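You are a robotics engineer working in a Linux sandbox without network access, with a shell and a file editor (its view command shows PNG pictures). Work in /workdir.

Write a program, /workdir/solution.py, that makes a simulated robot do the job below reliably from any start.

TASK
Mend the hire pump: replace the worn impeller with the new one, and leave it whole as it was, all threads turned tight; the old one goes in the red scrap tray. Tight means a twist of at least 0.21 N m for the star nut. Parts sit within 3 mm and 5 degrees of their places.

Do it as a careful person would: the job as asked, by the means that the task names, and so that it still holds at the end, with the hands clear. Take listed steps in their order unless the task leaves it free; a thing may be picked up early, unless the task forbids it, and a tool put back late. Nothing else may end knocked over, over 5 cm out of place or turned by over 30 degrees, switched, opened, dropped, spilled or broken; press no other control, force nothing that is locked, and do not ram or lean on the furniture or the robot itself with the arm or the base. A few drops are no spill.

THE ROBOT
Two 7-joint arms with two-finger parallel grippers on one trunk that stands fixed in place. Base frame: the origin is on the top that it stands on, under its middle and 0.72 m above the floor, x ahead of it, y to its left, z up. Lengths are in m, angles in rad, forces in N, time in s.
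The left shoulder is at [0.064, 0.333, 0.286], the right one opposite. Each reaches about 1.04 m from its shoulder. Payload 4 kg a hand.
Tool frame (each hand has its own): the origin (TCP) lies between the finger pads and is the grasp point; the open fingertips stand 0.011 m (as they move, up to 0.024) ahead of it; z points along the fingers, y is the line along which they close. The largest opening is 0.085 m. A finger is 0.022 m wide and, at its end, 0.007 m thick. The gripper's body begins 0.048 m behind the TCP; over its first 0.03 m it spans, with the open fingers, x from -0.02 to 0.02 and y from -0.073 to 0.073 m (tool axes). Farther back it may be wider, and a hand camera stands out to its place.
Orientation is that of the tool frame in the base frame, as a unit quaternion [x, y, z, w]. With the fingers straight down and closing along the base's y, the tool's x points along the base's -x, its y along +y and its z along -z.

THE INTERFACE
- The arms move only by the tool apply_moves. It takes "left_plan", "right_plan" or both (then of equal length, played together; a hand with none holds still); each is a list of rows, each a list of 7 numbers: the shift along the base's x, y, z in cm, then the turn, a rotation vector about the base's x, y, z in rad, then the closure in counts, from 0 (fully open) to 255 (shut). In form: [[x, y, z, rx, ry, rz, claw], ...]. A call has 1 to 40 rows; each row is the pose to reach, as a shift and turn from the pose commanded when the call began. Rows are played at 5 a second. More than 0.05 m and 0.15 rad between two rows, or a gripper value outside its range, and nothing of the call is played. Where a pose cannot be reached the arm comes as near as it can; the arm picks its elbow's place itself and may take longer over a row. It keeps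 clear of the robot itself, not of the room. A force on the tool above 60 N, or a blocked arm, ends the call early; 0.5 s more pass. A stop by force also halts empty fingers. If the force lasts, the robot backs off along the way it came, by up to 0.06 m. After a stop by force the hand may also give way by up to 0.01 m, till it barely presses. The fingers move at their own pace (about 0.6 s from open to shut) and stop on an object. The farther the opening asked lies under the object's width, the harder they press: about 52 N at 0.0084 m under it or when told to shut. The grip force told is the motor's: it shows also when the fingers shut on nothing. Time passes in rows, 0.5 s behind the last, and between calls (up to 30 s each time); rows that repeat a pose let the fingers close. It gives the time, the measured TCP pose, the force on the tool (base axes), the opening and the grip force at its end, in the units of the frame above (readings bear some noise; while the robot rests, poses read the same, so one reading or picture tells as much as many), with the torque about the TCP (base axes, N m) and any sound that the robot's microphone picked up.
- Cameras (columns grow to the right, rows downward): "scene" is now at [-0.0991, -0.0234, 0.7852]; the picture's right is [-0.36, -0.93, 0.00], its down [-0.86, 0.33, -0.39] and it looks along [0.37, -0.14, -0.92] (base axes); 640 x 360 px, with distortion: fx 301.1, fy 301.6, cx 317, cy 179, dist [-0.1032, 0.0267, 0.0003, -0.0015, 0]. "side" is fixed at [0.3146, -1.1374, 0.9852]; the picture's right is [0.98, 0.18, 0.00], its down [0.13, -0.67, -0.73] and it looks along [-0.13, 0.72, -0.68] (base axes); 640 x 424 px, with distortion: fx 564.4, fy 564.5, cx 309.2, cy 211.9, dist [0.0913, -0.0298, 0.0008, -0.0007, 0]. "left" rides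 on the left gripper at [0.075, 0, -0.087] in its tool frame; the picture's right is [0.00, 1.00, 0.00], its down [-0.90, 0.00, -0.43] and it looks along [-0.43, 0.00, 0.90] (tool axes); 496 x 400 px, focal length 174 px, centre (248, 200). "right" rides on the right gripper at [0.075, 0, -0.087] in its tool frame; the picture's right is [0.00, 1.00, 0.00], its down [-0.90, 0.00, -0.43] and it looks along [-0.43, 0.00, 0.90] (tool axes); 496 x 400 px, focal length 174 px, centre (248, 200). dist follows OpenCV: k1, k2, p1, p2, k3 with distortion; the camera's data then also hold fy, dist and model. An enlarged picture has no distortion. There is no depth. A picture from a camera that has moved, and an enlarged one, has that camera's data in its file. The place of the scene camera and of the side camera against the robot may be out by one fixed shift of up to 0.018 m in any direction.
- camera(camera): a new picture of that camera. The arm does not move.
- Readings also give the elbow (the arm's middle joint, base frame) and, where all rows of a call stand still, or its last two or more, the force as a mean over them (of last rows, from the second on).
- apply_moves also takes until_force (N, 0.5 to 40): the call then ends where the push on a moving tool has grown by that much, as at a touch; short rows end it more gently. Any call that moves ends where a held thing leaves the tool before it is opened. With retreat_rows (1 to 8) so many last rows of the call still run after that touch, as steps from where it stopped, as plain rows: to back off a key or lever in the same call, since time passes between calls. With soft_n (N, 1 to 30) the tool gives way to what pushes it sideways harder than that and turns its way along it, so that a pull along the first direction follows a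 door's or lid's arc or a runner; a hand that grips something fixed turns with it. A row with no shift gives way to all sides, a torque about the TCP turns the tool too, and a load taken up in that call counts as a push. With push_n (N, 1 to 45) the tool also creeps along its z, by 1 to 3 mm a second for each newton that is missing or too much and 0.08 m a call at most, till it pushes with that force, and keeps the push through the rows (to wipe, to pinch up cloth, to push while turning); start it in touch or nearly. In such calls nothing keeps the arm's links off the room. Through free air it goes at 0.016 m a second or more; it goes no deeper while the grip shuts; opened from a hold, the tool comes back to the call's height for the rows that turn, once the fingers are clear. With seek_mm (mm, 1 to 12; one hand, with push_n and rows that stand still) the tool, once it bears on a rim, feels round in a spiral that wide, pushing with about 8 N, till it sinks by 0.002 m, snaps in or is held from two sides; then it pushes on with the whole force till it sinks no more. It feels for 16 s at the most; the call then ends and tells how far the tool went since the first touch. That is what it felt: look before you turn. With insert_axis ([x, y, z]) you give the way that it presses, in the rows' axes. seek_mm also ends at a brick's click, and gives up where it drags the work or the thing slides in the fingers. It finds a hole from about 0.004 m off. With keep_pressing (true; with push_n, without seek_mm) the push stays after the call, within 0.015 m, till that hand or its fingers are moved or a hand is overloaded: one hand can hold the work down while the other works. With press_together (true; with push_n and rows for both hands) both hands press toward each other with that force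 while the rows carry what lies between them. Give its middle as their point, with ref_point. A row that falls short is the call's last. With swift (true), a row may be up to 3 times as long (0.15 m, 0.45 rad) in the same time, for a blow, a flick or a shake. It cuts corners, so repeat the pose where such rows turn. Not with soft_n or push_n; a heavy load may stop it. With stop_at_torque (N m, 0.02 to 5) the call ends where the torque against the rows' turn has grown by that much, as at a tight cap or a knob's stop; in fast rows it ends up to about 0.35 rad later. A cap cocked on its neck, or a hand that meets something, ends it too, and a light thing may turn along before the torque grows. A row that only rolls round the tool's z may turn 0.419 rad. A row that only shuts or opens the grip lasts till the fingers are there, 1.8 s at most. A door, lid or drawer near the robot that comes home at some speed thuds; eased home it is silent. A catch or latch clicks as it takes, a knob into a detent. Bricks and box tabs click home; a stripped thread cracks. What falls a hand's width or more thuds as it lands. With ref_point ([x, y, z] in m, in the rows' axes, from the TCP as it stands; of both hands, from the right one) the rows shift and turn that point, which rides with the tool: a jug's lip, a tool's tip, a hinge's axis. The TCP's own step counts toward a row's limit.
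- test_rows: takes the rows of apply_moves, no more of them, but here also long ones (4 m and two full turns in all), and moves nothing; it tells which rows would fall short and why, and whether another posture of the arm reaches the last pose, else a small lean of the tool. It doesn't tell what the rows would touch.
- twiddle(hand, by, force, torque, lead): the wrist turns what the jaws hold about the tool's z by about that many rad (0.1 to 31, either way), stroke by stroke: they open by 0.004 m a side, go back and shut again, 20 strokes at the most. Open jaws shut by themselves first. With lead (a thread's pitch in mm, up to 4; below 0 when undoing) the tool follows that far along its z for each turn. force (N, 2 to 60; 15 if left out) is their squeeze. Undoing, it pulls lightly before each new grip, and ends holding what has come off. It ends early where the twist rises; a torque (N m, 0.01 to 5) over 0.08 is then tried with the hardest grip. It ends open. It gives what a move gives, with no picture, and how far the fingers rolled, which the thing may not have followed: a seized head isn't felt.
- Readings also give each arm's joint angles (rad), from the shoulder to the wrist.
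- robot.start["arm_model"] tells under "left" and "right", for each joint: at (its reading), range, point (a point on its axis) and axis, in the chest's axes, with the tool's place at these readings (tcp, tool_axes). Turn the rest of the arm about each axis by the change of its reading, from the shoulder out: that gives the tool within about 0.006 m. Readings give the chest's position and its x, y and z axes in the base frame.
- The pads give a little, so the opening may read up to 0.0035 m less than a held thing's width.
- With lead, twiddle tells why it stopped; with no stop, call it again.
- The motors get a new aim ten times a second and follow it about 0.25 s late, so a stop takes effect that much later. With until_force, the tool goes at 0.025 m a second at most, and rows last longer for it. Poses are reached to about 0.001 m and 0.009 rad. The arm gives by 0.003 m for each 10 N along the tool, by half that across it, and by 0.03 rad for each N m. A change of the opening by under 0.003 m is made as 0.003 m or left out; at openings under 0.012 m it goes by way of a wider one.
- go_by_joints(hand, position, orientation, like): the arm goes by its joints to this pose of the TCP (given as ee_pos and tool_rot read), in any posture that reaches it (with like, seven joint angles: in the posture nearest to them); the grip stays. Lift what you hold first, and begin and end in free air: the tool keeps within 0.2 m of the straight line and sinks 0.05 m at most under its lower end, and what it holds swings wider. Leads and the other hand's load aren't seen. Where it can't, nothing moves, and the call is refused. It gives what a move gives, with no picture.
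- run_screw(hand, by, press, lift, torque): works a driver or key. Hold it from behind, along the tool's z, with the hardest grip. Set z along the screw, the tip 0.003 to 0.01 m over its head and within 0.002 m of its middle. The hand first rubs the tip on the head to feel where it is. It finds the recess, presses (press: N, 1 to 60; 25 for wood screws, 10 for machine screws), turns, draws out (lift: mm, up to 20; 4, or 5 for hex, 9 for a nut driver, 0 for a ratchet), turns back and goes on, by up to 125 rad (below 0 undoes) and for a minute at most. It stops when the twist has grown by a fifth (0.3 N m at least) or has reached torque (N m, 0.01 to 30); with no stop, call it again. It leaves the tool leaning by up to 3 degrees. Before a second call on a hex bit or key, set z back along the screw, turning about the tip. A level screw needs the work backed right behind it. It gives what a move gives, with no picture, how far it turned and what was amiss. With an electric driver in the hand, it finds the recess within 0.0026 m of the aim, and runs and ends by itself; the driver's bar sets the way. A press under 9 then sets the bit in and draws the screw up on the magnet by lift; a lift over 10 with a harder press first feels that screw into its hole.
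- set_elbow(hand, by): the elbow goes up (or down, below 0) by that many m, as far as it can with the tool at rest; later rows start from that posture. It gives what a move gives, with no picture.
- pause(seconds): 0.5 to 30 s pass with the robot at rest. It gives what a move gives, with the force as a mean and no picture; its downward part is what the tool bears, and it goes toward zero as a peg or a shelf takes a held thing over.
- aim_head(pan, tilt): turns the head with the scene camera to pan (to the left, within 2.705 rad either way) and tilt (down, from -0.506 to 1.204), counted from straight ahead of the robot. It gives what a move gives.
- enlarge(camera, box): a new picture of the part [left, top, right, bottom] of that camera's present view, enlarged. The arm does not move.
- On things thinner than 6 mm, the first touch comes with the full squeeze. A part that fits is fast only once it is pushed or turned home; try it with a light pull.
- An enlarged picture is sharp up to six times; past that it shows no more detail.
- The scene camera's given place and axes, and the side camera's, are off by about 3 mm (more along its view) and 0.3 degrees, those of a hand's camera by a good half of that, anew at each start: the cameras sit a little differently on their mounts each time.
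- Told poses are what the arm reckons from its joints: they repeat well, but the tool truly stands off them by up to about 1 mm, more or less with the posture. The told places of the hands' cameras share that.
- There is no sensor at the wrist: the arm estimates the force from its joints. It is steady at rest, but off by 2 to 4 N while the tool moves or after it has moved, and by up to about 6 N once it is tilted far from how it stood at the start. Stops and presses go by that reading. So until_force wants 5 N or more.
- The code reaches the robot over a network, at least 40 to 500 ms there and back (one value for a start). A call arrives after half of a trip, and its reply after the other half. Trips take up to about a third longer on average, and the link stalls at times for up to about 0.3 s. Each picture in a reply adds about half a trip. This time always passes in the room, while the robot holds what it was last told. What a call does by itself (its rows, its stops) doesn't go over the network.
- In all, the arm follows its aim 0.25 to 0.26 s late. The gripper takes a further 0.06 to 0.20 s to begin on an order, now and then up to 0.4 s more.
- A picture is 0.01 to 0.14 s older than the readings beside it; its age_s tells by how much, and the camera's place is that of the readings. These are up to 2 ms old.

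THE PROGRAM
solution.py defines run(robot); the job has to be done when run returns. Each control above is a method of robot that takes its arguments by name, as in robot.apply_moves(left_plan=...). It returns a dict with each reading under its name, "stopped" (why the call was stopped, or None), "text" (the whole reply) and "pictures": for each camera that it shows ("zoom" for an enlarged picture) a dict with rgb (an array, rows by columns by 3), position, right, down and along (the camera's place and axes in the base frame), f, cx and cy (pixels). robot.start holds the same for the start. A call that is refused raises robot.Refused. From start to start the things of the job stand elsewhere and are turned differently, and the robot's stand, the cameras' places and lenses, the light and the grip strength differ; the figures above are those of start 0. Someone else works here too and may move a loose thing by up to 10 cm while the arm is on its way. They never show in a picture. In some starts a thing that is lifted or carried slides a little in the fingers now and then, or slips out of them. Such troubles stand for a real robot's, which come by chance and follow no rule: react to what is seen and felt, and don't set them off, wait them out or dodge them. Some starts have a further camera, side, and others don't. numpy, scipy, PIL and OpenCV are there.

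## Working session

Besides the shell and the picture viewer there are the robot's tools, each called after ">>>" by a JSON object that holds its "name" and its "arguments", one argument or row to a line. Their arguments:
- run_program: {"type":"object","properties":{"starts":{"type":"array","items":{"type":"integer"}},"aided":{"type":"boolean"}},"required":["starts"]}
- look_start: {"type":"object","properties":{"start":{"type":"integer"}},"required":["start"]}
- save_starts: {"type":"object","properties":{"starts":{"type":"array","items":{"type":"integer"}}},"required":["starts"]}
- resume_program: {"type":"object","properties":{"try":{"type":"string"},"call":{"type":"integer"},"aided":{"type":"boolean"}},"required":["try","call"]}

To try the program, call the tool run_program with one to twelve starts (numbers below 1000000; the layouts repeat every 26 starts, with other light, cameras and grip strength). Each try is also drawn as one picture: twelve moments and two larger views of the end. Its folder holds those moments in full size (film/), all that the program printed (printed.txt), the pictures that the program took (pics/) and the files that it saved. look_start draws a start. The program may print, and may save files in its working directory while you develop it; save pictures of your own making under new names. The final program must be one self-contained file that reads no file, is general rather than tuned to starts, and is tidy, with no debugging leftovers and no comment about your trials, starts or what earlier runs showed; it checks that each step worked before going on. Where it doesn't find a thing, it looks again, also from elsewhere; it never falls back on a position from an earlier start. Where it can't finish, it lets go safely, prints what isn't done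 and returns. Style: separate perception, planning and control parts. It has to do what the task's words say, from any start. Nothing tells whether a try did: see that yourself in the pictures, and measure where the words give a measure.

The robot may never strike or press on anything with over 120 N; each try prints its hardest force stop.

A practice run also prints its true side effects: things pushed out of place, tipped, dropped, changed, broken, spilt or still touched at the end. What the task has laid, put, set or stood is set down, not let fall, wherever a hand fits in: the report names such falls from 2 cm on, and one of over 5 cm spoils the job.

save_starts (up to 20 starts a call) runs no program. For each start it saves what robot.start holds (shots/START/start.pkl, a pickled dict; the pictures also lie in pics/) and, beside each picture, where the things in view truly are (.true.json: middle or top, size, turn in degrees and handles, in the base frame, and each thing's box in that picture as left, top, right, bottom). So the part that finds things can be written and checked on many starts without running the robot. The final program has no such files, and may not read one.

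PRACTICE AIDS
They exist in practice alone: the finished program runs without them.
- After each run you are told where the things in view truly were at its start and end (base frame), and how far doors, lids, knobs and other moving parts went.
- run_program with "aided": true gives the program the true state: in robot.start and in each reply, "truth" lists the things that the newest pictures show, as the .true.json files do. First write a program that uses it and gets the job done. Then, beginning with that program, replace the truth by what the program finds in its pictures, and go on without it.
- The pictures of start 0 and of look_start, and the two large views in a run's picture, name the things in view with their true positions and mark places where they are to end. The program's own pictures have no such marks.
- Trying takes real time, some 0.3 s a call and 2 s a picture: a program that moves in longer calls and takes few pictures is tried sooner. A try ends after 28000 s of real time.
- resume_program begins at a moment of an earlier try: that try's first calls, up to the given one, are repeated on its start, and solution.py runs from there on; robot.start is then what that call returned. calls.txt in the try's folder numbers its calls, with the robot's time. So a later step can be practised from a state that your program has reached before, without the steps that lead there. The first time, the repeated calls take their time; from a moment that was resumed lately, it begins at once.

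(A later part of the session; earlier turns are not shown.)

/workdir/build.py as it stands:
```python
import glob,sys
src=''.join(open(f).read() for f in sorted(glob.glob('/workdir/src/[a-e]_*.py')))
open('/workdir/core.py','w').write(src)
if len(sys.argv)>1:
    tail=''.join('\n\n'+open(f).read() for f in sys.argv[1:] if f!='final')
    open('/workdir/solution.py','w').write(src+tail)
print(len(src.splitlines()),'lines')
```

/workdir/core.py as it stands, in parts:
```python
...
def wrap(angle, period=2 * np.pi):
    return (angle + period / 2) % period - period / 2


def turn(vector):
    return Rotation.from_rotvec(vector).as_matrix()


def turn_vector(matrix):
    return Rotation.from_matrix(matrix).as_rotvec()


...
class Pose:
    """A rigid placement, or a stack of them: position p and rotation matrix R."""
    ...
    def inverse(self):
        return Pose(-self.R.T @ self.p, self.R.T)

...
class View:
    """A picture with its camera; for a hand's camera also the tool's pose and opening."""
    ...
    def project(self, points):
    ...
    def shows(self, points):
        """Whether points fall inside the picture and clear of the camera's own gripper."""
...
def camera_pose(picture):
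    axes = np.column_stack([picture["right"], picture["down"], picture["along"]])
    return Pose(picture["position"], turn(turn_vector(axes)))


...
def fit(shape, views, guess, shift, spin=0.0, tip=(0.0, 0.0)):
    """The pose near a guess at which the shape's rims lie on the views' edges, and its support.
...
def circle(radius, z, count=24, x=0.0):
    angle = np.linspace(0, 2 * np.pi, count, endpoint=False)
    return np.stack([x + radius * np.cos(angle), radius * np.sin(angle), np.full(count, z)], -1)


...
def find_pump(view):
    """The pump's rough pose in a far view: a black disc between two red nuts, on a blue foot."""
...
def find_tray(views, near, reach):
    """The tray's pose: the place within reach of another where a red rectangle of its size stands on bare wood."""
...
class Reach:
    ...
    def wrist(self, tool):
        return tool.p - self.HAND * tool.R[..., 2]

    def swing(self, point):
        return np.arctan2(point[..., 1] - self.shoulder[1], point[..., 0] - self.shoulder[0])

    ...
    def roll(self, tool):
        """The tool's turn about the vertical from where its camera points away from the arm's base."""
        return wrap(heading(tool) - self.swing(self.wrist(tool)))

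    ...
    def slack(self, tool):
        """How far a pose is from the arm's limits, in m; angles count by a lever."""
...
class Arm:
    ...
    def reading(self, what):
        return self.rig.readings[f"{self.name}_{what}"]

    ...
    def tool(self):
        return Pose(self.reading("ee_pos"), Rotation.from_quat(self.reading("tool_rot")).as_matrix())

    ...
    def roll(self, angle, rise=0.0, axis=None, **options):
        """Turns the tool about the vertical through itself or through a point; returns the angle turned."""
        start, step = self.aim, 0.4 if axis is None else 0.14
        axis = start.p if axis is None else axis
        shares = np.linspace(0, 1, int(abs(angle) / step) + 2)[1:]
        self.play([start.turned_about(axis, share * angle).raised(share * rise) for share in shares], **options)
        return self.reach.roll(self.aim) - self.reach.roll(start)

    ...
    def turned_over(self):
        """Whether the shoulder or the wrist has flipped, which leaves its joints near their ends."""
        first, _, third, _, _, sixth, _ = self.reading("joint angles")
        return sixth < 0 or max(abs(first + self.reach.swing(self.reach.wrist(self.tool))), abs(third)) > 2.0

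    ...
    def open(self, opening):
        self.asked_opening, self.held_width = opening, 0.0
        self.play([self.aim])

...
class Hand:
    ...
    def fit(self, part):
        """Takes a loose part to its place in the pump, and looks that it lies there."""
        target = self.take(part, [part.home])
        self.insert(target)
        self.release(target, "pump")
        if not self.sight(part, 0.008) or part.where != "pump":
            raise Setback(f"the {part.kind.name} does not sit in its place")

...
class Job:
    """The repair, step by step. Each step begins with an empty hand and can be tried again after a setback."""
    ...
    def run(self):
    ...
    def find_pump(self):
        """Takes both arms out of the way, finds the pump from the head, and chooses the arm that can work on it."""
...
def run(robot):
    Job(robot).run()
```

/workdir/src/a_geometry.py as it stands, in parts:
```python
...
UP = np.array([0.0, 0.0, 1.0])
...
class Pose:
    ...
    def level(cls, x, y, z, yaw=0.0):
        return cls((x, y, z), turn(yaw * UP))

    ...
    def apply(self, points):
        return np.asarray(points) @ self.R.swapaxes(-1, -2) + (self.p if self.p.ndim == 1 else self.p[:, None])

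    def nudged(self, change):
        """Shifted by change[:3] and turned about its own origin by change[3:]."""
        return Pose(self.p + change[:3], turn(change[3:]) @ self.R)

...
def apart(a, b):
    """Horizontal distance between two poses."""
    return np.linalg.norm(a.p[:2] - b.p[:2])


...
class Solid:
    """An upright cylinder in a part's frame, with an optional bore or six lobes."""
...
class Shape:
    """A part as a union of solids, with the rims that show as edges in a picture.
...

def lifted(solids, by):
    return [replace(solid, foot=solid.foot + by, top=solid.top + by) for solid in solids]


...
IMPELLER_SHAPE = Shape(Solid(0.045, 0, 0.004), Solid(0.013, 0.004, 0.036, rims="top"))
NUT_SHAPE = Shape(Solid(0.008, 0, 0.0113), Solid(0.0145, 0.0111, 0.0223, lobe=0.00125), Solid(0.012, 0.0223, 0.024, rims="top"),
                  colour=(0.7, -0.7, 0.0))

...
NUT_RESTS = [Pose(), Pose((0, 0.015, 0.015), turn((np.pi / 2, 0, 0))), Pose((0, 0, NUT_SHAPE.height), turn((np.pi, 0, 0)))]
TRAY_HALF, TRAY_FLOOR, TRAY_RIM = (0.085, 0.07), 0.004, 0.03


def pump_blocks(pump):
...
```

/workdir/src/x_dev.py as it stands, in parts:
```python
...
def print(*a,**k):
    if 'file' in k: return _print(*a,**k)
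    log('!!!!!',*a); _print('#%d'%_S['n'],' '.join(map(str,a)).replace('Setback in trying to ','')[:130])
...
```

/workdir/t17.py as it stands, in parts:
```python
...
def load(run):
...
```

View /tmp/m.png

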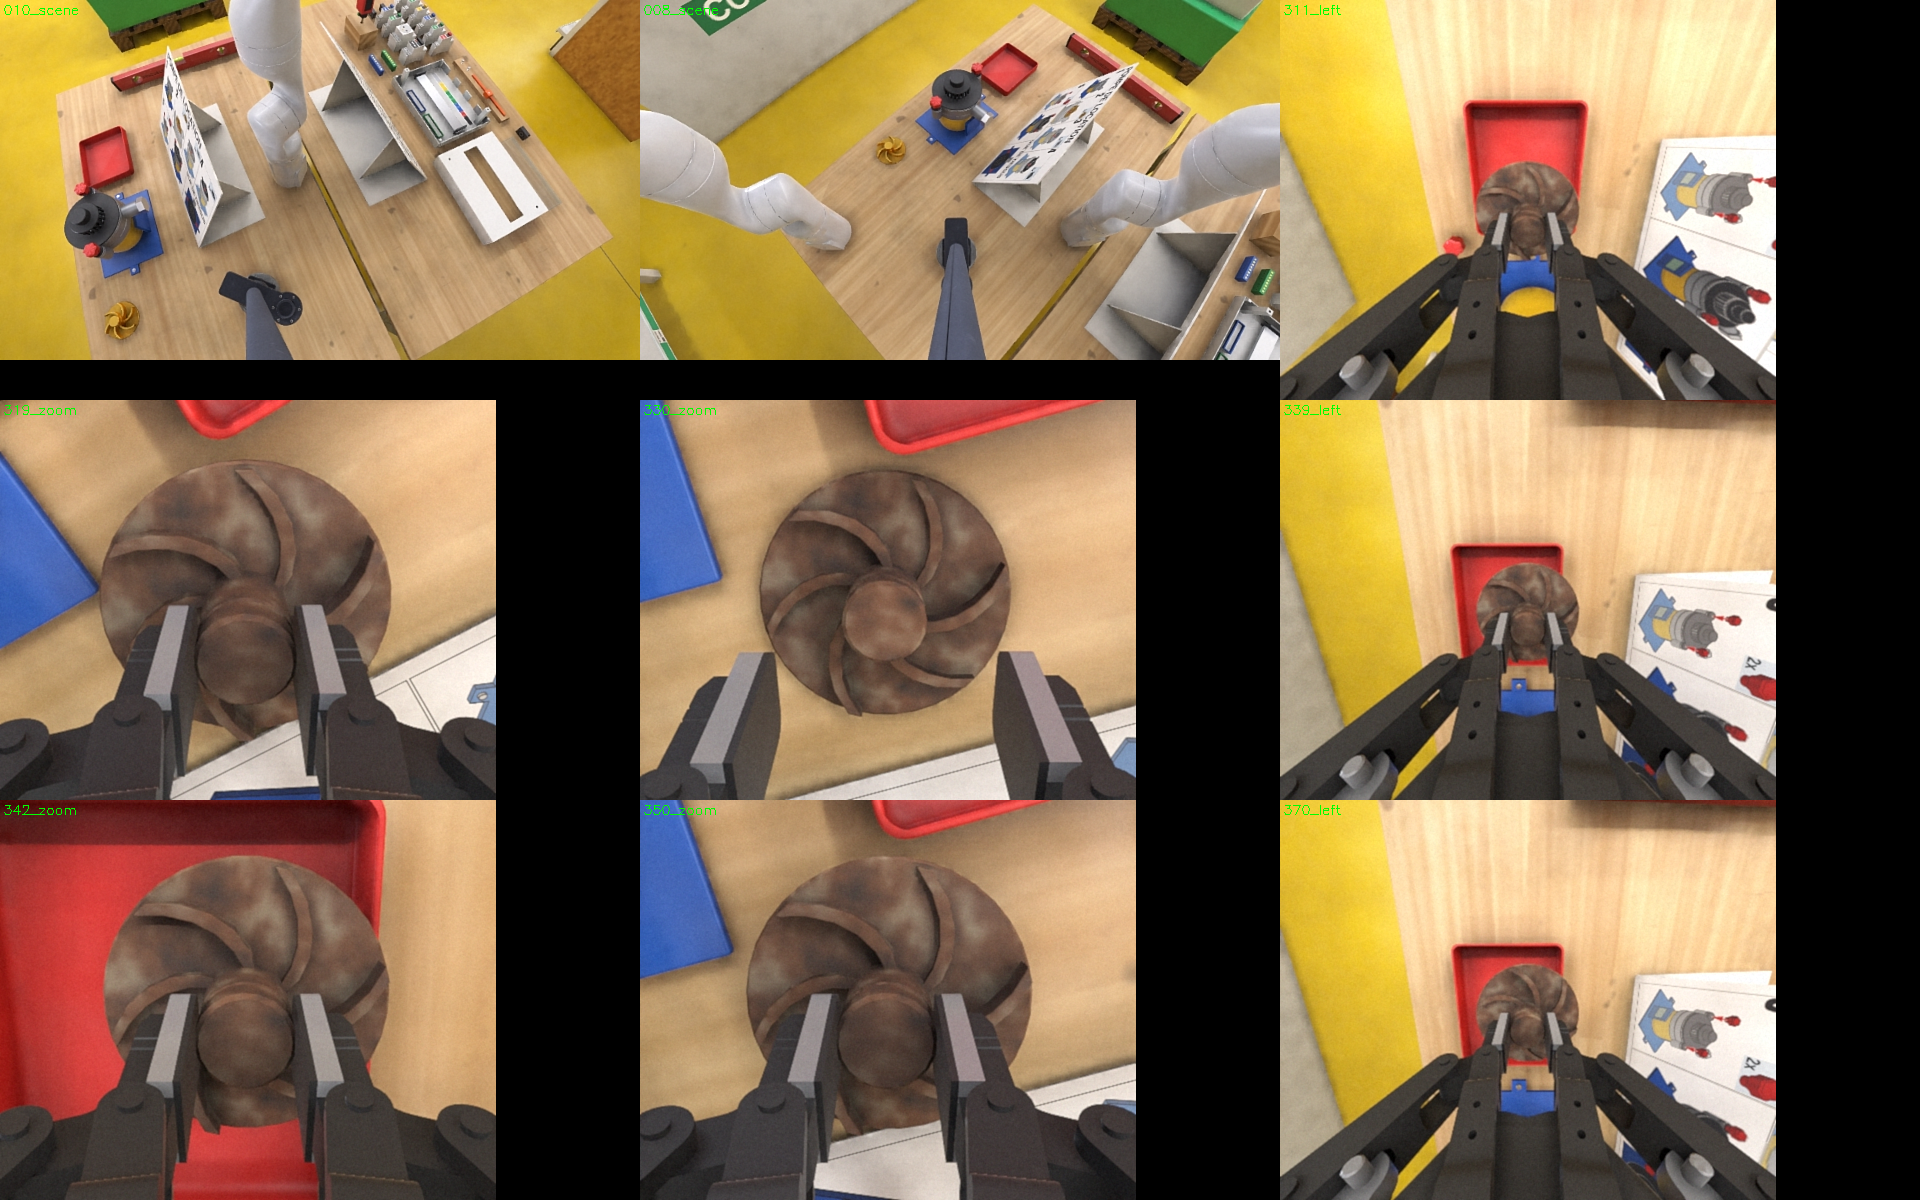

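```bash
cd /workdir && python3 build.py && cat > t30.py <<'E'
import sys,json,cv2,numpy as np,pickle
import core; from core import *
def pic(f):
    d=json.load(open(f[:-4]+'.json')); d['rgb']=cv2.imread(f)[:,:,::-1].copy(); return d
def mount(run,name='left'):
    import glob
    # tool = fixed offset from the camera
    c=camera_pose(pic(f'runs/{run}/pics/000_{name}.png'))
    return c
MOUNT=None
def handview(f,opening):
    p=pic(f); cam=camera_pose(p)
    M=Pose((0.075,0,-0.087),turn(turn_vector(np.column_stack([[0,1,0],[-0.9,0,-0.43],[-0.43,0,0.9]]))))
    return View(p,cam@M.inverse(),opening)
def ps(p): return 'None' if p is None else '(%.1f %.1f %.1f y%.1f t%.1f)'%(*(p.p*1000),np.degrees(p.yaw),np.degrees(p.tilt))
if __name__=='__main__':
    R='runs/031_start397/pics/'
    print(json.load(open(R+'311_left.json')).keys())
    for n in ('016','020','024','028','031','035','038','042','311','339','370','401','432'):
        v=handview(R+n+'_left.png',0.025 if n>'1' else 0.085)
        print(n,ps(v.tool),ps(find_tray([v],np.array([0.601,-0.177,0]),0.2)))
E
python3 t30.py
```

```text
1938 lines
dict_keys(['position', 'right', 'down', 'along', 'f', 'cx', 'cy', 'age_s'])
016 (410.3 265.6 369.9 y-124.7 t179.9) None
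020 (601.7 185.3 369.3 y22.0 t179.8) None
024 (541.6 65.9 370.3 y-108.5 t179.8) (601.0 -173.0 0.0 y135.0 t0.0)
028 (219.4 183.9 369.7 y-36.7 t179.8) None
031 (462.8 -56.3 369.2 y68.1 t179.9) (605.0 -177.0 0.0 y135.0 t0.0)
035 (341.8 -136.2 370.1 y-126.8 t179.8) (593.0 -181.0 0.0 y135.0 t0.0)
038 (221.1 -197.8 370.0 y-162.5 t179.8) None
042 (141.1 -7.0 369.0 y144.4 t179.7) (593.0 -181.0 0.0 y142.5 t0.0)
311 (587.6 -167.5 150.2 y133.7 t174.2) (613.0 -193.0 0.0 y45.0 t0.0)
339 (593.9 -207.7 150.7 y136.7 t168.5) None
370 (594.4 -207.8 151.3 y136.4 t168.3) None
401 (594.2 -207.4 150.1 y133.2 t168.6) None
432 (594.8 -207.1 151.0 y135.5 t168.6) None
```

```bash
cd /workdir && ls shots | tr '\n' ' '; ls runs | awk -F_ '{print $1}' | uniq -c | tr '\n' ' '; cat shots/397/pics/000_scene.true.json | head -c 1500; python3 - <<'E'
import pickle,numpy as np
s=pickle.load(open('/workdir/shots/104/start.pkl','rb'))
for a in('left','right'):
    m=s['arm_model'][a]; print(a,m['range'],np.round(m['axis'],2).tolist())
E
```

```text
0 1 10 104 11 12 13 14 15 16 17 18 19 2 20 21 22 23 24 25 3 397 4 5 6 7 8 9       1 002       1 004       1 005       1 006       1 007       1 008       1 009       1 010       1 011       1 012       1 013       1 014       1 015       1 016      12 017       3 018       1 019       1 020      12 021      10 022       1 023      10 024       6 025       6 026       1 027       1 028      12 029      12 030      12 031 {"time_s": 0.0, "things": [{"name": "wear plate", "centre": [0.417, -0.007, 0.146], "size": [0.184, 0.136, 0.023], "yaw": 135.0, "tilt": 0, "foot_top_z": [0.134, 0.157], "box": [276, 138, 324, 177]}, {"name": "strainer", "centre": [0.417, -0.007, 0.163], "size": [0.184, 0.136, 0.048], "yaw": 135.0, "tilt": 0, "foot_top_z": [0.139, 0.187], "box":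 [275, 134, 324, 176]}, {"name": "new impeller", "centre": [0.305, 0.192, 0.018], "size": [0.09, 0.09, 0.036], "yaw": -113.0, "tilt": 0, "foot_top_z": [0.0, 0.036], "box": [223, 203, 254, 232]}, {"name": "star nut", "centre": [0.472, -0.062, 0.155], "size": [0.03, 0.03, 0.024], "yaw": 135.0, "tilt": 0, "foot_top_z": [0.143, 0.167], "box": [312, 127, 322, 138]}, {"name": "star nut", "centre": [0.362, 0.048, 0.155], "size": [0.03, 0.03, 0.024], "yaw": 135.0, "tilt": 0, "foot_top_z": [0.143, 0.167], "box": [273, 162, 286, 174]}, {"name": "scrap", "top": [0.601, -0.177, 0.004], "size": [0.164, 0.134], "yaw": 135.0}, {"name": "leaflet", "centre": [0.288, -0.259, 0.133], "size": [0.42, 0.193, 0.265], "yaw": 137.0, "tilt": 0, "foot_top_z": [0.0, 0.265], "box": [321, 114, 468, 286]}]}left [[-3.05433, 3.05433], [-2.19911, 2.19911], [-3.05433, 3.05433], [0.03491, 2.53073], [-3.05433, 3.05433], [-2.04204, 2.04204], [-3.05433, 3.05433]] [[0.0, 0.0, -1.0], [0.8, 0.6, 0.0], [0.29, -0.39, 0.87], [0.75, 0.66, 0.04], [0.6, -0.71, 0.37], [0.76, 0.64, -0.0], [-0.0, 0.0, -1.0]]
right [[-3.05433, 3.05433], [-2.19911, 2.19911], [-3.05433, 3.05433], [0.03491, 2.53073], [-3.05433, 3.05433], [-2.04204, 2.04204], [-3.05433, 3.05433]] [[0.0, 0.0, 1.0], [-0.99, -0.15, 0.0], [-0.08, 0.52, -0.85], [-0.69, 0.59, 0.43], [-0.71, -0.67, -0.23], [-0.69, 0.73, -0.0], [-0.0, 0.0, 1.0]]
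```

>>> {"name": "save_starts", "arguments": {
  "starts": [500,501,502,503,504,505,506,507,508,509,510,511,512,513,514,515,516,517,518,519]
}}

```text
shots/500: start.pkl, pics/000_scene.true.json, pics/000_right.true.json, pics/000_left.true.json, pics/000_side.true.json
shots/501: start.pkl, pics/000_scene.true.json, pics/000_right.true.json, pics/000_left.true.json, pics/000_side.true.json
shots/502: start.pkl, pics/000_scene.true.json, pics/000_right.true.json, pics/000_left.true.json, pics/000_side.true.json
shots/503: start.pkl, pics/000_scene.true.json, pics/000_right.true.json, pics/000_left.true.json, pics/000_side.true.json
shots/504: start.pkl, pics/000_scene.true.json, pics/000_right.true.json, pics/000_left.true.json, pics/000_side.true.json
shots/505: start.pkl, pics/000_scene.true.json, pics/000_right.true.json, pics/000_left.true.json, pics/000_side.true.json
shots/506: start.pkl, pics/000_scene.true.json, pics/000_right.true.json, pics/000_left.true.json, pics/000_side.true.json
shots/507: start.pkl, pics/000_scene.true.json, pics/000_right.true.json, pics/000_left.true.json, pics/000_side.true.json
shots/508: start.pkl, pics/000_scene.true.json, pics/000_right.true.json, pics/000_left.true.json, pics/000_side.true.json
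shots/509: start.pkl, pics/000_scene.true.json, pics/000_right.true.json, pics/000_left.true.json, pics/000_side.true.json
shots/510: start.pkl, pics/000_scene.true.json, pics/000_right.true.json, pics/000_left.true.json, pics/000_side.true.json
shots/511: start.pkl, pics/000_scene.true.json, pics/000_right.true.json, pics/000_left.true.json, pics/000_side.true.json
shots/512: start.pkl, pics/000_scene.true.json, pics/000_right.true.json, pics/000_left.true.json, pics/000_side.true.json
shots/513: start.pkl, pics/000_scene.true.json, pics/000_right.true.json, pics/000_left.true.json, pics/000_side.true.json
shots/514: start.pkl, pics/000_scene.true.json, pics/000_right.true.json, pics/000_left.true.json, pics/000_side.true.json
shots/515: start.pkl, pics/000_scene.true.json, pics/000_right.true.json, pics/000_left.true.json, pics/000_side.true.json
shots/516: start.pkl, pics/000_scene.true.json, pics/000_right.true.json, pics/000_left.true.json, pics/000_side.true.json
shots/517: start.pkl, pics/000_scene.true.json, pics/000_right.true.json, pics/000_left.true.json, pics/000_side.true.json
shots/518: start.pkl, pics/000_scene.true.json, pics/000_right.true.json, pics/000_left.true.json, pics/000_side.true.json
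shots/519: start.pkl, pics/000_scene.true.json, pics/000_right.true.json, pics/000_left.true.json, pics/000_side.true.json
```

>>> {"name": "save_starts", "arguments": {
  "starts": [520,521,522,523,524,525,526,527,528,529,530,531,532,533,534,535,536,537,538,539]
}}

```text
shots/520: start.pkl, pics/000_scene.true.json, pics/000_right.true.json, pics/000_left.true.json, pics/000_side.true.json
shots/521: start.pkl, pics/000_scene.true.json, pics/000_right.true.json, pics/000_left.true.json, pics/000_side.true.json
shots/522: start.pkl, pics/000_scene.true.json, pics/000_right.true.json, pics/000_left.true.json, pics/000_side.true.json
shots/523: start.pkl, pics/000_scene.true.json, pics/000_right.true.json, pics/000_left.true.json, pics/000_side.true.json
shots/524: start.pkl, pics/000_scene.true.json, pics/000_right.true.json, pics/000_left.true.json, pics/000_side.true.json
shots/525: start.pkl, pics/000_scene.true.json, pics/000_right.true.json, pics/000_left.true.json, pics/000_side.true.json
shots/526: start.pkl, pics/000_scene.true.json, pics/000_right.true.json, pics/000_left.true.json, pics/000_side.true.json
shots/527: start.pkl, pics/000_scene.true.json, pics/000_right.true.json, pics/000_left.true.json, pics/000_side.true.json
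shots/528: start.pkl, pics/000_scene.true.json, pics/000_right.true.json, pics/000_left.true.json, pics/000_side.true.json
shots/529: start.pkl, pics/000_scene.true.json, pics/000_right.true.json, pics/000_left.true.json, pics/000_side.true.json
shots/530: start.pkl, pics/000_scene.true.json, pics/000_right.true.json, pics/000_left.true.json, pics/000_side.true.json
shots/531: start.pkl, pics/000_scene.true.json, pics/000_right.true.json, pics/000_left.true.json, pics/000_side.true.json
shots/532: start.pkl, pics/000_scene.true.json, pics/000_right.true.json, pics/000_left.true.json, pics/000_side.true.json
shots/533: start.pkl, pics/000_scene.true.json, pics/000_right.true.json, pics/000_left.true.json, pics/000_side.true.json
shots/534: start.pkl, pics/000_scene.true.json, pics/000_right.true.json, pics/000_left.true.json, pics/000_side.true.json
shots/535: start.pkl, pics/000_scene.true.json, pics/000_right.true.json, pics/000_left.true.json, pics/000_side.true.json
shots/536: start.pkl, pics/000_scene.true.json, pics/000_right.true.json, pics/000_left.true.json, pics/000_side.true.json
shots/537: start.pkl, pics/000_scene.true.json, pics/000_right.true.json, pics/000_left.true.json, pics/000_side.true.json
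shots/538: start.pkl, pics/000_scene.true.json, pics/000_right.true.json, pics/000_left.true.json, pics/000_side.true.json
shots/539: start.pkl, pics/000_scene.true.json, pics/000_right.true.json, pics/000_left.true.json, pics/000_side.true.json
```

>>> {"name": "save_starts", "arguments": {
  "starts": [546,547,548,550,551,552,558,555,556,561,564,569,572,573,574,576,577,578,584,581]
}}

```text
shots/546: start.pkl, pics/000_scene.true.json, pics/000_right.true.json, pics/000_left.true.json, pics/000_side.true.json
shots/547: start.pkl, pics/000_scene.true.json, pics/000_right.true.json, pics/000_left.true.json, pics/000_side.true.json
shots/548: start.pkl, pics/000_scene.true.json, pics/000_right.true.json, pics/000_left.true.json, pics/000_side.true.json
shots/550: start.pkl, pics/000_scene.true.json, pics/000_right.true.json, pics/000_left.true.json, pics/000_side.true.json
shots/551: start.pkl, pics/000_scene.true.json, pics/000_right.true.json, pics/000_left.true.json, pics/000_side.true.json
shots/552: start.pkl, pics/000_scene.true.json, pics/000_right.true.json, pics/000_left.true.json, pics/000_side.true.json
shots/558: start.pkl, pics/000_scene.true.json, pics/000_right.true.json, pics/000_left.true.json, pics/000_side.true.json
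shots/555: start.pkl, pics/000_scene.true.json, pics/000_right.true.json, pics/000_left.true.json, pics/000_side.true.json
shots/556: start.pkl, pics/000_scene.true.json, pics/000_right.true.json, pics/000_left.true.json, pics/000_side.true.json
shots/561: start.pkl, pics/000_scene.true.json, pics/000_right.true.json, pics/000_left.true.json, pics/000_side.true.json
shots/564: start.pkl, pics/000_scene.true.json, pics/000_right.true.json, pics/000_left.true.json, pics/000_side.true.json
shots/569: start.pkl, pics/000_scene.true.json, pics/000_right.true.json, pics/000_left.true.json, pics/000_side.true.json
shots/572: start.pkl, pics/000_scene.true.json, pics/000_right.true.json, pics/000_left.true.json, pics/000_side.true.json
shots/573: start.pkl, pics/000_scene.true.json, pics/000_right.true.json, pics/000_left.true.json, pics/000_side.true.json
shots/574: start.pkl, pics/000_scene.true.json, pics/000_right.true.json, pics/000_left.true.json, pics/000_side.true.json
shots/576: start.pkl, pics/000_scene.true.json, pics/000_right.true.json, pics/000_left.true.json, pics/000_side.true.json
shots/577: start.pkl, pics/000_scene.true.json, pics/000_right.true.json, pics/000_left.true.json, pics/000_side.true.json
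shots/578: start.pkl, pics/000_scene.true.json, pics/000_right.true.json, pics/000_left.true.json, pics/000_side.true.json
shots/584: start.pkl, pics/000_scene.true.json, pics/000_right.true.json, pics/000_left.true.json, pics/000_side.true.json
shots/581: start.pkl, pics/000_scene.true.json, pics/000_right.true.json, pics/000_left.true.json, pics/000_side.true.json
```

```bash
cd /workdir && cat > t31.py <<'E'
import glob,pickle,json,numpy as np
import core; from core import *
class R:
    Refused=KeyError
    def __init__(s,st): s.start=st
rows=[]
for f in sorted(glob.glob('shots/*/start.pkl'),key=lambda f:(int(f.split('/')[1])%26,int(f.split('/')[1]))):
    n=int(f.split('/')[1]); st=pickle.load(open(f,'rb')); j=Job(R(st)); o=[]
    for h in (j.worker,j.helper):
        a=h.arm; q=a.reading('joint angles'); t=a.tool; s=a.reach.side
        o.append((np.round(t.p,2).tolist(),round(q[0]+s*a.reach.swing(a.reach.wrist(t)),1),round(q[2],1),round(q[5],1),round(q[6]+s*a.reach.roll(t),1),round(float(a.reach.slack(t)),2)))
    T=[t for t in json.load(open(f'shots/{n}/pics/000_scene.true.json'))['things'] if t['name']=='strainer'][0]
    p=find_pump(j.first_views[0])
    err=None if p is None else (round(np.linalg.norm(p.p[:2]-T['centre'][:2])*1000),round(np.degrees(wrap(p.yaw-np.radians(T['yaw'])))))
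    rows.append((n,o,err))
    print(n%26,n,*[' '.join(map(str,x)).replace(', ',',') for x in o],err,sep=' | ')
E
python3 t31.py
```

```text
0 | 0 | [0.46,-0.06,0.38] 0.1 0.2 1.8 0.1 0.03 | [0.4,-0.49,0.39] 0.6 0.7 1.6 0.1 0.0 | (3, -1)
0 | 104 | [0.37,-0.06,0.46] 0.0 0.1 2.0 0.0 0.01 | [0.32,-0.33,0.41] 1.7 0.9 1.8 5.5 -0.04 | (15, -1)
0 | 520 | [0.37,-0.07,0.34] -0.0 -0.1 1.5 -0.0 0.05 | [0.34,-0.42,0.43] -0.0 -0.0 1.7 0.0 -0.01 | (9, -1)
0 | 546 | [0.46,-0.02,0.37] 0.0 0.1 1.7 0.0 0.03 | [0.32,-0.44,0.43] -0.4 -0.4 1.7 0.1 0.0 | (6, -1)
0 | 572 | [0.38,-0.0,0.47] -0.1 -0.1 1.9 -0.0 0.02 | [0.34,-0.53,0.39] 0.3 0.3 1.6 0.0 0.02 | (8, -1)
1 | 1 | [0.37,-0.05,0.46] -0.1 -0.1 2.0 -0.0 0.01 | [0.31,-0.44,0.39] -1.3 -1.1 1.6 0.2 0.0 | (7, -1)
1 | 521 | [0.46,-0.01,0.41] -0.1 -0.2 1.8 -0.1 0.03 | [0.31,-0.34,0.41] 1.7 0.9 1.8 5.5 -0.03 | (18, -1)
1 | 547 | [0.46,-0.05,0.41] -0.1 -0.2 1.9 -0.1 0.02 | [0.42,-0.48,0.37] 0.8 1.0 1.5 0.2 0.0 | (6, -1)
1 | 573 | [0.46,-0.04,0.39] 0.0 0.1 1.8 0.0 0.03 | [0.33,-0.43,0.44] -0.1 -0.1 1.7 0.0 -0.0 | (14, -1)
2 | 2 | [0.46,-0.05,0.43] 0.0 0.1 2.0 0.0 0.01 | [0.31,-0.44,0.41] -1.2 -1.0 1.6 0.2 0.0 | (3, -1)
2 | 522 | [0.46,-0.01,0.38] -0.0 -0.1 1.7 -0.0 0.03 | [0.36,-0.54,0.42] 0.6 0.7 1.6 0.1 0.02 | (2, -1)
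2 | 548 | [0.37,-0.04,0.47] -0.0 -0.1 2.0 -0.0 0.01 | [0.33,-0.43,0.45] -0.3 -0.2 1.7 0.0 -0.0 | (7, -1)
2 | 574 | [0.37,-0.04,0.46] -0.0 -0.1 1.9 -0.0 0.01 | [0.36,-0.45,0.42] 0.2 0.2 1.6 0.0 -0.0 | (14, -1)
3 | 3 | [0.34,0.17,0.44] -0.1 -0.1 1.7 0.0 0.01 | [0.42,-0.19,0.38] -0.6 -0.9 1.6 -0.2 -0.0 | (6, 0)
3 | 523 | [0.32,0.2,0.44] 0.0 0.0 1.7 0.0 0.01 | [0.35,-0.13,0.43] -0.0 -0.0 1.7 -0.0 0.02 | (5, 0)
4 | 4 | [0.38,-0.02,0.46] -0.1 -0.2 1.9 -0.1 0.02 | [0.42,-0.54,0.39] 0.5 0.8 1.6 0.2 0.01 | (3, -1)
4 | 524 | [0.46,-0.04,0.41] 0.0 0.1 1.9 0.0 0.02 | [0.39,-0.47,0.42] 0.8 1.0 1.7 0.1 0.0 | (8, -1)
4 | 550 | [0.46,-0.02,0.37] 0.1 0.2 1.7 0.1 0.03 | [0.34,-0.49,0.37] 0.1 0.1 1.5 0.0 0.01 | (2, -1)
4 | 576 | [0.46,-0.04,0.38] 0.1 0.2 1.8 0.1 0.04 | [0.3,-0.46,0.45] -0.4 -0.4 1.7 0.1 0.01 | (9, -1)
5 | 5 | [0.46,-0.03,0.4] -0.1 -0.3 1.8 -0.1 0.03 | [0.25,-0.28,0.47] 1.0 0.6 1.9 -0.4 -0.01 | (9, -1)
5 | 525 | [0.46,-0.02,0.41] 0.0 0.0 1.8 0.0 0.03 | [0.39,-0.51,0.4] 0.5 0.6 1.6 0.1 0.01 | (8, -1)
5 | 551 | [0.46,-0.02,0.41] 0.0 0.0 1.8 0.0 0.03 | [0.42,-0.53,0.39] 0.5 0.7 1.6 0.2 0.01 | (8, -1)
5 | 577 | [0.37,-0.07,0.34] -0.0 0.0 1.5 0.0 0.05 | [0.37,-0.51,0.41] 0.5 0.6 1.6 0.1 0.01 | (2, -1)
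6 | 6 | [0.37,-0.06,0.44] 0.1 0.3 1.9 0.1 0.02 | [0.38,-0.44,0.45] 1.2 1.4 1.8 0.2 -0.01 | (8, -1)
6 | 500 | [0.37,-0.07,0.38] -0.1 -0.2 1.7 -0.1 0.05 | [0.32,-0.33,0.45] 1.8 0.9 1.9 5.5 -0.04 | (5, -1)
6 | 526 | [0.46,-0.03,0.39] 0.0 0.1 1.8 0.0 0.03 | [0.37,-0.46,0.44] 0.5 0.6 1.7 0.1 0.0 | (9, -1)
6 | 552 | [0.37,-0.07,0.4] 0.0 0.1 1.7 0.0 0.04 | [0.42,-0.47,0.38] 0.9 1.2 1.6 0.3 -0.0 | (15, -1)
6 | 578 | [0.38,-0.02,0.46] -0.1 -0.2 1.9 -0.1 0.02 | [0.44,-0.48,0.4] 0.6 0.9 1.6 0.2 -0.0 | (2, -1)
7 | 7 | [0.34,0.16,0.41] -0.2 -0.2 1.6 -0.0 0.02 | [0.33,-0.18,0.47] 0.1 0.1 1.8 0.0 0.01 | (12, 0)
7 | 397 | [0.35,0.14,0.47] -0.1 -0.1 1.8 -0.0 0.02 | [0.33,-0.18,0.46] 0.1 0.1 1.8 0.0 0.01 | (6, 0)
7 | 501 | [0.34,0.16,0.4] -0.3 -0.3 1.6 -0.0 0.02 | [0.33,-0.18,0.43] -0.1 -0.1 1.7 0.0 0.01 | (10, -2)
7 | 527 | [0.33,0.17,0.38] -0.1 -0.1 1.5 0.0 0.01 | [0.35,-0.15,0.38] -0.4 -0.4 1.5 -0.0 0.02 | (3, 0)
8 | 8 | [0.36,0.11,0.41] -0.1 -0.1 1.6 -0.0 0.02 | [0.41,-0.21,0.37] -0.9 -1.3 1.6 -0.4 -0.01 | (12, -2)
8 | 502 | [0.42,0.19,0.39] -0.6 -0.8 1.6 -0.2 -0.0 | [0.34,-0.16,0.45] -0.0 -0.0 1.7 0.0 0.01 | (9, 0)
8 | 528 | [0.42,0.18,0.38] -0.7 -1.1 1.6 -0.3 0.0 | [0.34,-0.15,0.46] -0.0 -0.0 1.8 0.0 0.02 | (9, -2)
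9 | 9 | [0.46,-0.02,0.4] 0.0 0.0 1.8 0.0 0.03 | [0.31,-0.45,0.44] -0.5 -0.4 1.7 0.1 0.01 | (3, -1)
9 | 503 | [0.38,-0.02,0.46] -0.0 -0.1 1.9 -0.0 0.01 | [0.33,-0.43,0.47] -0.0 0.0 1.8 0.0 -0.0 | (9, -1)
9 | 529 | [0.46,-0.03,0.41] 0.0 0.0 1.9 0.0 0.02 | [0.41,-0.48,0.39] 0.5 0.7 1.6 0.1 0.0 | (5, -1)
9 | 555 | [0.37,-0.04,0.47] 0.0 0.0 2.0 0.0 0.0 | [0.35,-0.41,0.44] -0.1 -0.0 1.7 0.0 -0.01 | (9, -1)
9 | 581 | [0.46,-0.02,0.4] -0.0 -0.1 1.8 -0.0 0.03 | [0.3,-0.45,0.41] -0.5 -0.5 1.6 0.1 0.01 | (9, -1)
10 | 10 | [0.37,-0.04,0.45] -0.0 -0.1 1.9 -0.0 0.02 | [0.32,-0.44,0.46] -0.3 -0.2 1.8 0.0 0.0 | (11, -1)
10 | 504 | [0.38,-0.03,0.46] -0.0 -0.1 1.9 -0.0 0.01 | [0.38,-0.5,0.38] 0.5 0.6 1.5 0.1 0.01 | (10, -1)
10 | 530 | [0.46,-0.06,0.39] -0.1 -0.3 1.8 -0.1 0.03 | [0.44,-0.48,0.4] 0.6 0.9 1.6 0.2 -0.0 | (8, -1)
10 | 556 | [0.46,-0.06,0.38] 0.1 0.2 1.8 0.1 0.04 | [0.34,-0.42,0.46] -0.0 -0.0 1.8 0.0 -0.01 | (10, -1)
11 | 11 | [0.33,0.17,0.47] 0.0 0.0 1.8 0.0 0.01 | [0.34,-0.15,0.42] -0.4 -0.4 1.7 -0.0 0.02 | (4, 0)
11 | 505 | [0.35,0.13,0.39] -0.4 -0.4 1.6 -0.1 0.02 | [0.33,-0.18,0.43] -0.0 -0.0 1.7 0.0 0.01 | (5, -2)
11 | 531 | [0.36,0.11,0.41] -0.1 -0.1 1.6 -0.0 0.02 | [0.36,-0.12,0.42] -0.1 -0.1 1.7 -0.0 0.02 | (6, 0)
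12 | 12 | [0.34,0.16,0.46] 0.0 0.0 1.8 0.0 0.02 | [0.4,-0.22,0.38] -1.0 -1.4 1.6 -0.4 -0.01 | (11, -1)
12 | 506 | [0.34,0.16,0.46] -0.0 -0.0 1.8 0.0 0.02 | [0.35,-0.14,0.45] -0.0 -0.0 1.8 0.0 0.02 | (4, -1)
12 | 532 | [0.36,0.11,0.38] -0.3 -0.4 1.5 -0.1 0.02 | [0.42,-0.18,0.37] -0.6 -0.8 1.5 -0.2 -0.0 | (9, -1)
12 | 558 | [0.35,0.13,0.43] -0.1 -0.1 1.7 -0.0 0.02 | [0.35,-0.14,0.47] -0.0 -0.0 1.8 0.0 0.02 | (5, -1)
12 | 584 | [0.35,0.14,0.44] -0.0 -0.0 1.7 0.0 0.02 | [0.33,-0.18,0.42] -0.0 -0.0 1.6 0.0 0.01 | (12, 2)
13 | 13 | [0.44,0.14,0.34] -0.3 -0.5 1.5 -0.1 0.01 | [0.35,-0.14,0.39] -0.4 -0.4 1.5 -0.0 0.02 | (9, -2)
13 | 507 | [0.35,0.13,0.45] -0.1 -0.1 1.8 -0.0 0.02 | [0.41,-0.2,0.38] -0.9 -1.3 1.6 -0.4 -0.0 | (10, 0)
13 | 533 | [0.35,0.14,0.43] -0.1 -0.1 1.7 -0.0 0.02 | [0.34,-0.15,0.4] -0.3 -0.4 1.6 -0.0 0.02 | (10, -2)
14 | 14 | [0.44,0.13,0.34] -0.4 -0.6 1.5 -0.2 0.01 | [0.41,-0.21,0.37] -0.9 -1.3 1.6 -0.4 -0.01 | (9, -2)
14 | 508 | [0.36,0.11,0.37] -0.4 -0.4 1.5 -0.1 0.02 | [0.4,-0.23,0.38] -1.0 -1.4 1.6 -0.4 -0.01 | (7, 0)
14 | 534 | [0.35,0.14,0.44] -0.1 -0.1 1.7 -0.0 0.02 | [0.33,-0.18,0.43] -0.0 -0.0 1.7 0.0 0.01 | (3, 0)
15 | 15 | [0.46,-0.0,0.42] 0.0 0.1 1.8 0.0 0.03 | [0.42,-0.46,0.37] 0.9 1.2 1.5 0.3 -0.01 | (5, -1)
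15 | 509 | [0.46,-0.04,0.39] 0.1 0.1 1.8 0.0 0.04 | [0.37,-0.51,0.41] 0.5 0.5 1.6 0.1 0.01 | (7, 2)
15 | 535 | [0.46,-0.03,0.43] 0.0 0.0 1.9 0.0 0.01 | [0.3,-0.45,0.43] -0.6 -0.5 1.7 0.1 0.01 | (2, 2)
15 | 561 | [0.37,-0.05,0.46] 0.0 0.1 2.0 0.0 0.01 | [0.37,-0.51,0.36] 0.5 0.5 1.5 0.1 0.01 | (5, 2)
16 | 16 | [0.34,0.17,0.45] -0.0 -0.0 1.7 0.0 0.01 | [0.33,-0.19,0.42] 0.0 0.1 1.7 0.0 0.01 | (13, -2)
16 | 510 | [0.34,0.17,0.47] 0.0 0.1 1.8 0.0 0.01 | [0.35,-0.14,0.38] -0.5 -0.5 1.5 -0.1 0.02 | (10, -2)
16 | 536 | [0.35,0.13,0.42] -0.1 -0.1 1.6 -0.0 0.02 | [0.42,-0.18,0.38] -0.6 -0.8 1.6 -0.2 -0.0 | (6, 0)
17 | 17 | [0.35,0.13,0.38] -0.4 -0.5 1.5 -0.1 0.02 | [0.36,-0.12,0.42] -0.1 -0.1 1.7 -0.0 0.02 | (12, 0)
17 | 511 | [0.36,0.13,0.41] -0.3 -0.4 1.6 -0.0 0.02 | [0.36,-0.12,0.45] -0.1 -0.1 1.7 -0.0 0.02 | (9, 0)
17 | 537 | [0.35,0.14,0.46] -0.0 -0.0 1.8 0.0 0.02 | [0.35,-0.14,0.38] -0.3 -0.4 1.5 -0.0 0.02 | (5, -2)
18 | 18 | [0.46,-0.06,0.38] -0.0 0.0 1.8 0.0 0.04 | [0.36,-0.48,0.41] 0.4 0.5 1.6 0.0 0.01 | (1, -1)
18 | 512 | [0.46,-0.0,0.44] -0.0 -0.1 1.9 -0.0 0.01 | [0.34,-0.43,0.43] -0.0 -0.0 1.7 0.0 -0.01 | (11, -1)
18 | 538 | [0.46,-0.01,0.39] 0.0 0.1 1.7 0.0 0.03 | [0.37,-0.51,0.42] 0.5 0.5 1.6 0.1 0.01 | (11, -1)
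18 | 564 | [0.37,-0.07,0.39] 0.1 0.1 1.7 0.0 0.05 | [0.34,-0.47,0.45] 0.3 0.3 1.8 0.0 0.01 | (9, -1)
19 | 19 | [0.34,0.17,0.45] -0.1 -0.1 1.8 0.0 0.01 | [0.36,-0.12,0.41] -0.1 -0.1 1.6 -0.0 0.02 | (6, 0)
19 | 513 | [0.35,0.15,0.44] 0.0 0.0 1.7 0.0 0.02 | [0.41,-0.2,0.39] -0.8 -1.1 1.6 -0.3 -0.0 | (6, 0)
19 | 539 | [0.33,0.17,0.37] -0.0 -0.0 1.5 0.0 0.01 | [0.36,-0.12,0.44] -0.1 -0.1 1.7 -0.0 0.02 | (7, 0)
20 | 20 | [0.35,0.13,0.39] -0.4 -0.4 1.6 -0.0 0.02 | [0.34,-0.17,0.45] -0.0 -0.0 1.7 0.0 0.01 | (2, 0)
20 | 514 | [0.34,0.16,0.42] -0.3 -0.3 1.6 -0.0 0.02 | [0.4,-0.22,0.36] -1.0 -1.6 1.6 -0.5 -0.01 | (9, 0)
21 | 21 | [0.36,0.12,0.42] -0.0 -0.1 1.7 -0.0 0.02 | [0.33,-0.17,0.45] -0.0 -0.0 1.8 0.0 0.01 | (8, 0)
21 | 515 | [0.35,0.13,0.38] -0.4 -0.5 1.5 -0.1 0.02 | [0.35,-0.13,0.42] -0.0 -0.0 1.7 0.0 0.02 | (13, 0)
22 | 22 | [0.36,0.11,0.39] -0.3 -0.3 1.6 -0.0 0.03 | [0.33,-0.17,0.43] -0.1 -0.1 1.7 0.0 0.01 | (6, -2)
22 | 516 | [0.36,0.11,0.44] -0.1 -0.2 1.7 -0.0 0.02 | [0.33,-0.19,0.47] 0.0 0.1 1.8 0.0 0.01 | (6, 0)
23 | 23 | [0.46,-0.05,0.37] 0.1 0.2 1.7 0.1 0.04 | [0.36,-0.5,0.42] 0.4 0.5 1.7 0.0 0.01 | (9, -1)
23 | 517 | [0.46,-0.02,0.4] -0.0 -0.1 1.8 -0.0 0.03 | [0.41,-0.47,0.37] 0.8 1.1 1.5 0.2 -0.0 | (9, -1)
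23 | 569 | [0.37,-0.06,0.47] 0.1 0.2 2.0 0.1 -0.0 | [0.34,-0.52,0.38] 0.2 0.3 1.5 0.0 0.02 | (6, -1)
24 | 24 | [0.33,0.18,0.47] 0.1 0.1 1.8 0.0 0.01 | [0.33,-0.17,0.41] -0.1 -0.1 1.6 0.0 0.01 | (9, -2)
24 | 518 | [0.33,0.18,0.39] 0.0 0.0 1.5 0.0 0.01 | [0.34,-0.17,0.44] -0.1 -0.1 1.7 -0.0 0.01 | (12, -2)
25 | 25 | [0.37,0.09,0.39] -0.1 -0.1 1.6 -0.0 0.03 | [0.32,-0.19,0.46] 0.4 0.4 1.8 -0.0 0.01 | (4, 0)
25 | 519 | [0.36,0.1,0.42] -0.3 -0.4 1.7 -0.1 0.03 | [0.38,-0.26,0.39] -1.2 -1.6 1.6 -0.4 -0.02 | (12, 0)
```

```bash
cd /workdir && python3 - <<'E'
import re
p='src/a_geometry.py'; s=open(p).read()
s=s.replace('''def lifted(solids, by):''','''class BoxOutline:
    """An upright box of which only the outline in a colour counts; it can stand in for a Shape."""

    def __init__(self, half, height, colour):
        self.radius, self.height, self.colour = np.hypot(*half), height, colour
        rims = []
        for quarter, (z, face) in product(range(4), ((0.0, 1), (height, -1))):
            outward, along, _ = turn(quarter * np.pi / 2 * UP).T
            rims += [(half[quarter % 2] * outward + share * half[1 - quarter % 2] * along + z * UP, along, face * outward)
                     for share in np.linspace(-0.85, 0.85, 30)]
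        self.points, self.tangents, self.facing = map(np.array, zip(*rims))

    def visible_from(self, eye):
        return ((eye - self.points) * self.facing).sum(-1) > 0


def lifted(solids, by):''')
s=s.replace('''TRAY_HALF, TRAY_FLOOR, TRAY_RIM = (0.085, 0.07), 0.004, 0.03
''','''TRAY_HALF, TRAY_FLOOR, TRAY_RIM = (0.085, 0.07), 0.004, 0.03
TRAY_OUTLINE = BoxOutline(TRAY_HALF, TRAY_RIM, REDNESS)
''')
s=s.replace('''NUT_SHAPE = Shape(Solid(0.008, 0, 0.0113), Solid(0.0145, 0.0111, 0.0223, lobe=0.00125), Solid(0.012, 0.0223, 0.024, rims="top"),
                  colour=(0.7, -0.7, 0.0))''','''REDNESS = (0.7, -0.7, 0.0)
NUT_SHAPE = Shape(Solid(0.008, 0, 0.0113), Solid(0.0145, 0.0111, 0.0223, lobe=0.00125), Solid(0.012, 0.0223, 0.024, rims="top"),
                  colour=REDNESS)''')
open(p,'w').write(s)
E
python3 build.py; cat > t32.py <<'E'
import os; os.environ['OMP_NUM_THREADS']=os.environ['OPENBLAS_NUM_THREADS']='1'
from t30 import *
import glob,time
def truth(n):
    T=[t for f in glob.glob(f'shots/{n%26}/pics/*.true.json') for t in json.load(open(f))['things'] if t['name']=='scrap'][0]
    return Pose.level(*T['top'][:2],0,np.radians(T['yaw']))
def err(p,T): return None if p is None else (round(apart(p,T)*1000),round(abs(np.degrees(wrap(p.yaw-T.yaw,np.pi)))))
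def one(run):
    n=int(run.split('start')[1]); T=truth(n); out=[]
    for f in sorted(glob.glob(run+'/pics/*_left.png'))[1:]:
        v=handview(f,0.085); held=v.tool.p[2]<0.17
        if held: v.opening=0.025
        seen=v.shows(T.apply(TRAY_OUTLINE.points)).mean()
        if seen<0.3: continue
        r=find_tray([v],T.p,0.2)
        g=T.nudged(np.array([0.008,-0.006,0,0,0,0.08]))
        a,sa=fit(TRAY_OUTLINE,[v],g,(0.015,0.015,0),0.15)
        b,sb=fit(TRAY_OUTLINE,[v],g@Pose.level(0,0,0,np.pi/2),(0.025,0.025,0),0.15)
        out.append((run[5:],os.path.basename(f)[:3],'H' if held else '-',round(seen,2),err(r,T),err(a,T),round(sa,2),round(sb,2)))
    return out
if __name__=='__main__':
    from multiprocessing import Pool
    for o in Pool(2).imap(one,sys.argv[1:]):
        for r in o: print(*r)
E
time python3 t32.py runs/031_start397 runs/031_start131 runs/031_start243 | head -60
```

```text
1956 lines
031_start397 016 - 0.31 None (5, 3) 0.7 0.8
031_start397 020 - 0.32 None (8, 0) 0.87 0.78
031_start397 024 - 1.0 (4, 0) (7, 0) 0.47 0.42
031_start397 031 - 1.0 (4, 0) (1, 0) 0.58 0.44
031_start397 035 - 0.93 (9, 0) (8, 0) 0.44 0.49
031_start397 038 - 0.32 None (6, 0) 0.88 0.81
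031_start397 042 - 1.0 (9, 7) (8, 0) 0.43 0.48
031_start397 045 - 0.68 (8, 0) (6, 0) 0.58 0.61
031_start397 050 - 0.47 (6, 0) (7, 0) 0.84 0.77
031_start397 054 - 0.46 (6, 0) (6, 0) 0.85 0.81
031_start397 059 - 0.66 (9, 0) (8, 0) 0.6 0.6
031_start397 311 H 0.84 (20, 90) (2, 0) 0.46 0.46
031_start397 339 H 0.65 None (4, 0) 0.66 0.51
031_start397 370 H 0.65 None (5, 1) 0.66 0.5
031_start397 401 H 0.65 None (6, 1) 0.66 0.5
031_start397 432 H 0.65 None (7, 0) 0.67 0.51
031_start397 463 H 0.65 None (8, 1) 0.67 0.5
031_start397 494 H 0.65 None (9, 1) 0.69 0.49
031_start397 525 H 0.66 None (8, 0) 0.66 0.5
031_start397 546 - 0.55 (4, 0) (11, 1) 0.75 0.65
031_start131 017 - 0.89 (14, 0) (8, 0) 0.43 0.53
031_start131 024 - 0.95 (6, 0) (8, 0) 0.43 0.47
031_start131 027 - 0.66 (4, 0) (7, 0) 0.8 0.62
031_start131 034 - 1.0 (6, 0) (10, 0) 0.36 0.37
031_start131 038 - 0.99 (9, 0) (5, 0) 0.61 0.49
031_start131 043 - 0.38 None (7, 1) 0.71 0.46
031_start131 047 - 0.64 (8, 0) (5, 0) 0.74 0.67
031_start131 052 - 0.62 (32, 0) (9, 0) 0.43 0.42
031_start131 336 H 0.79 (4, 0) (3, 0) 0.7 0.47
031_start131 349 - 0.98 (4, 0) (4, 0) 0.46 0.45
031_start131 686 - 0.63 (4, 0) (7, 0) 0.81 0.66
031_start243 017 - 1.0 (0, 0) (5, 1) 0.58 0.42
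031_start243 020 - 1.0 (4, 0) (6, 0) 0.44 0.5
031_start243 024 - 1.0 (0, 0) (2, 0) 0.7 0.43
031_start243 028 - 1.0 (0, 0) (5, 0) 0.57 0.41
031_start243 032 - 1.0 (0, 0) (4, 0) 0.55 0.44
031_start243 036 - 0.92 (0, 0) (3, 1) 0.48 0.53
031_start243 040 - 0.69 None (11, 1) 0.43 0.4
031_start243 045 - 0.65 (24, 0) (4, 1) 0.59 0.3
031_start243 050 - 0.65 (9, 0) (4, 1) 0.73 0.71
031_start243 352 H 0.82 (0, 0) (1, 0) 0.6 0.34
031_start243 363 - 0.93 (0, 0) (3, 1) 0.57 0.4
031_start243 771 - 1.0 (4, 0) (5, 1) 0.53 0.42
real	0m5.310s
user	0m9.329s
sys	0m0.153s
```

```bash
cd /workdir && cat > t33.py <<'E'
from t32 import *
V=[]
for run in ['runs/031_start397','runs/031_start131','runs/031_start243','runs/031_start367']:
    n=int(run.split('start')[1]); T=truth(n)
    for f in sorted(glob.glob(run+'/pics/*_left.png'))[1:14]:
        v=handview(f,0.085)
        if v.shows(T.apply(TRAY_OUTLINE.points)).mean()>0.9 and v.tool.p[2]>0.17: V.append((v,T))
print(len(V))
for h in (0.026,0.03):
  for g in (0,0.002,0.003,0.004,0.005,0.006):
    S=BoxOutline((0.085+g,0.07+g),h,REDNESS); r=[fit(S,[v],T,(0.01,0.01,0),0.05) for v,T in V]
    print(h,g,'%.2f'%np.mean([x[1] for x in r]),'%.1f'%np.mean([apart(x[0],T)*1000 for x,(v,T) in zip(r,V)]))
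ims=[]
for v,T in V[::len(V)//6][:6]:
    k=4; im=cv2.resize(v.rgb,None,fx=k,fy=k,interpolation=cv2.INTER_CUBIC); S=TRAY_OUTLINE
    u=v.project(T.apply(S.points[S.visible_from(T.inverse().apply(v.camera.p))]))
    for a in u: cv2.circle(im,tuple(int(x) for x in (a+0.5)*k),1,(0,255,0),-1)
    c=((u.min(0)+u.max(0))/2*k).astype(int); im=cv2.copyMakeBorder(im,300,300,300,300,0); ims.append(im[c[1]+50:c[1]+550,c[0]+50:c[0]+550,::-1])
cv2.imwrite('/tmp/m.png',np.vstack([np.hstack(ims[:3]),np.hstack(ims[3:])]))
E
python3 t33.py
```

```text
19
0.026 0 0.63 3.0
0.026 0.002 0.46 5.5
0.026 0.003 0.45 6.4
0.026 0.004 0.45 7.6
0.026 0.005 0.46 9.0
0.026 0.006 0.43 9.4
0.03 0 0.51 5.3
0.03 0.002 0.45 7.8
0.03 0.003 0.45 8.6
0.03 0.004 0.45 9.6
0.03 0.005 0.43 10.3
0.03 0.006 0.42 11.4
```

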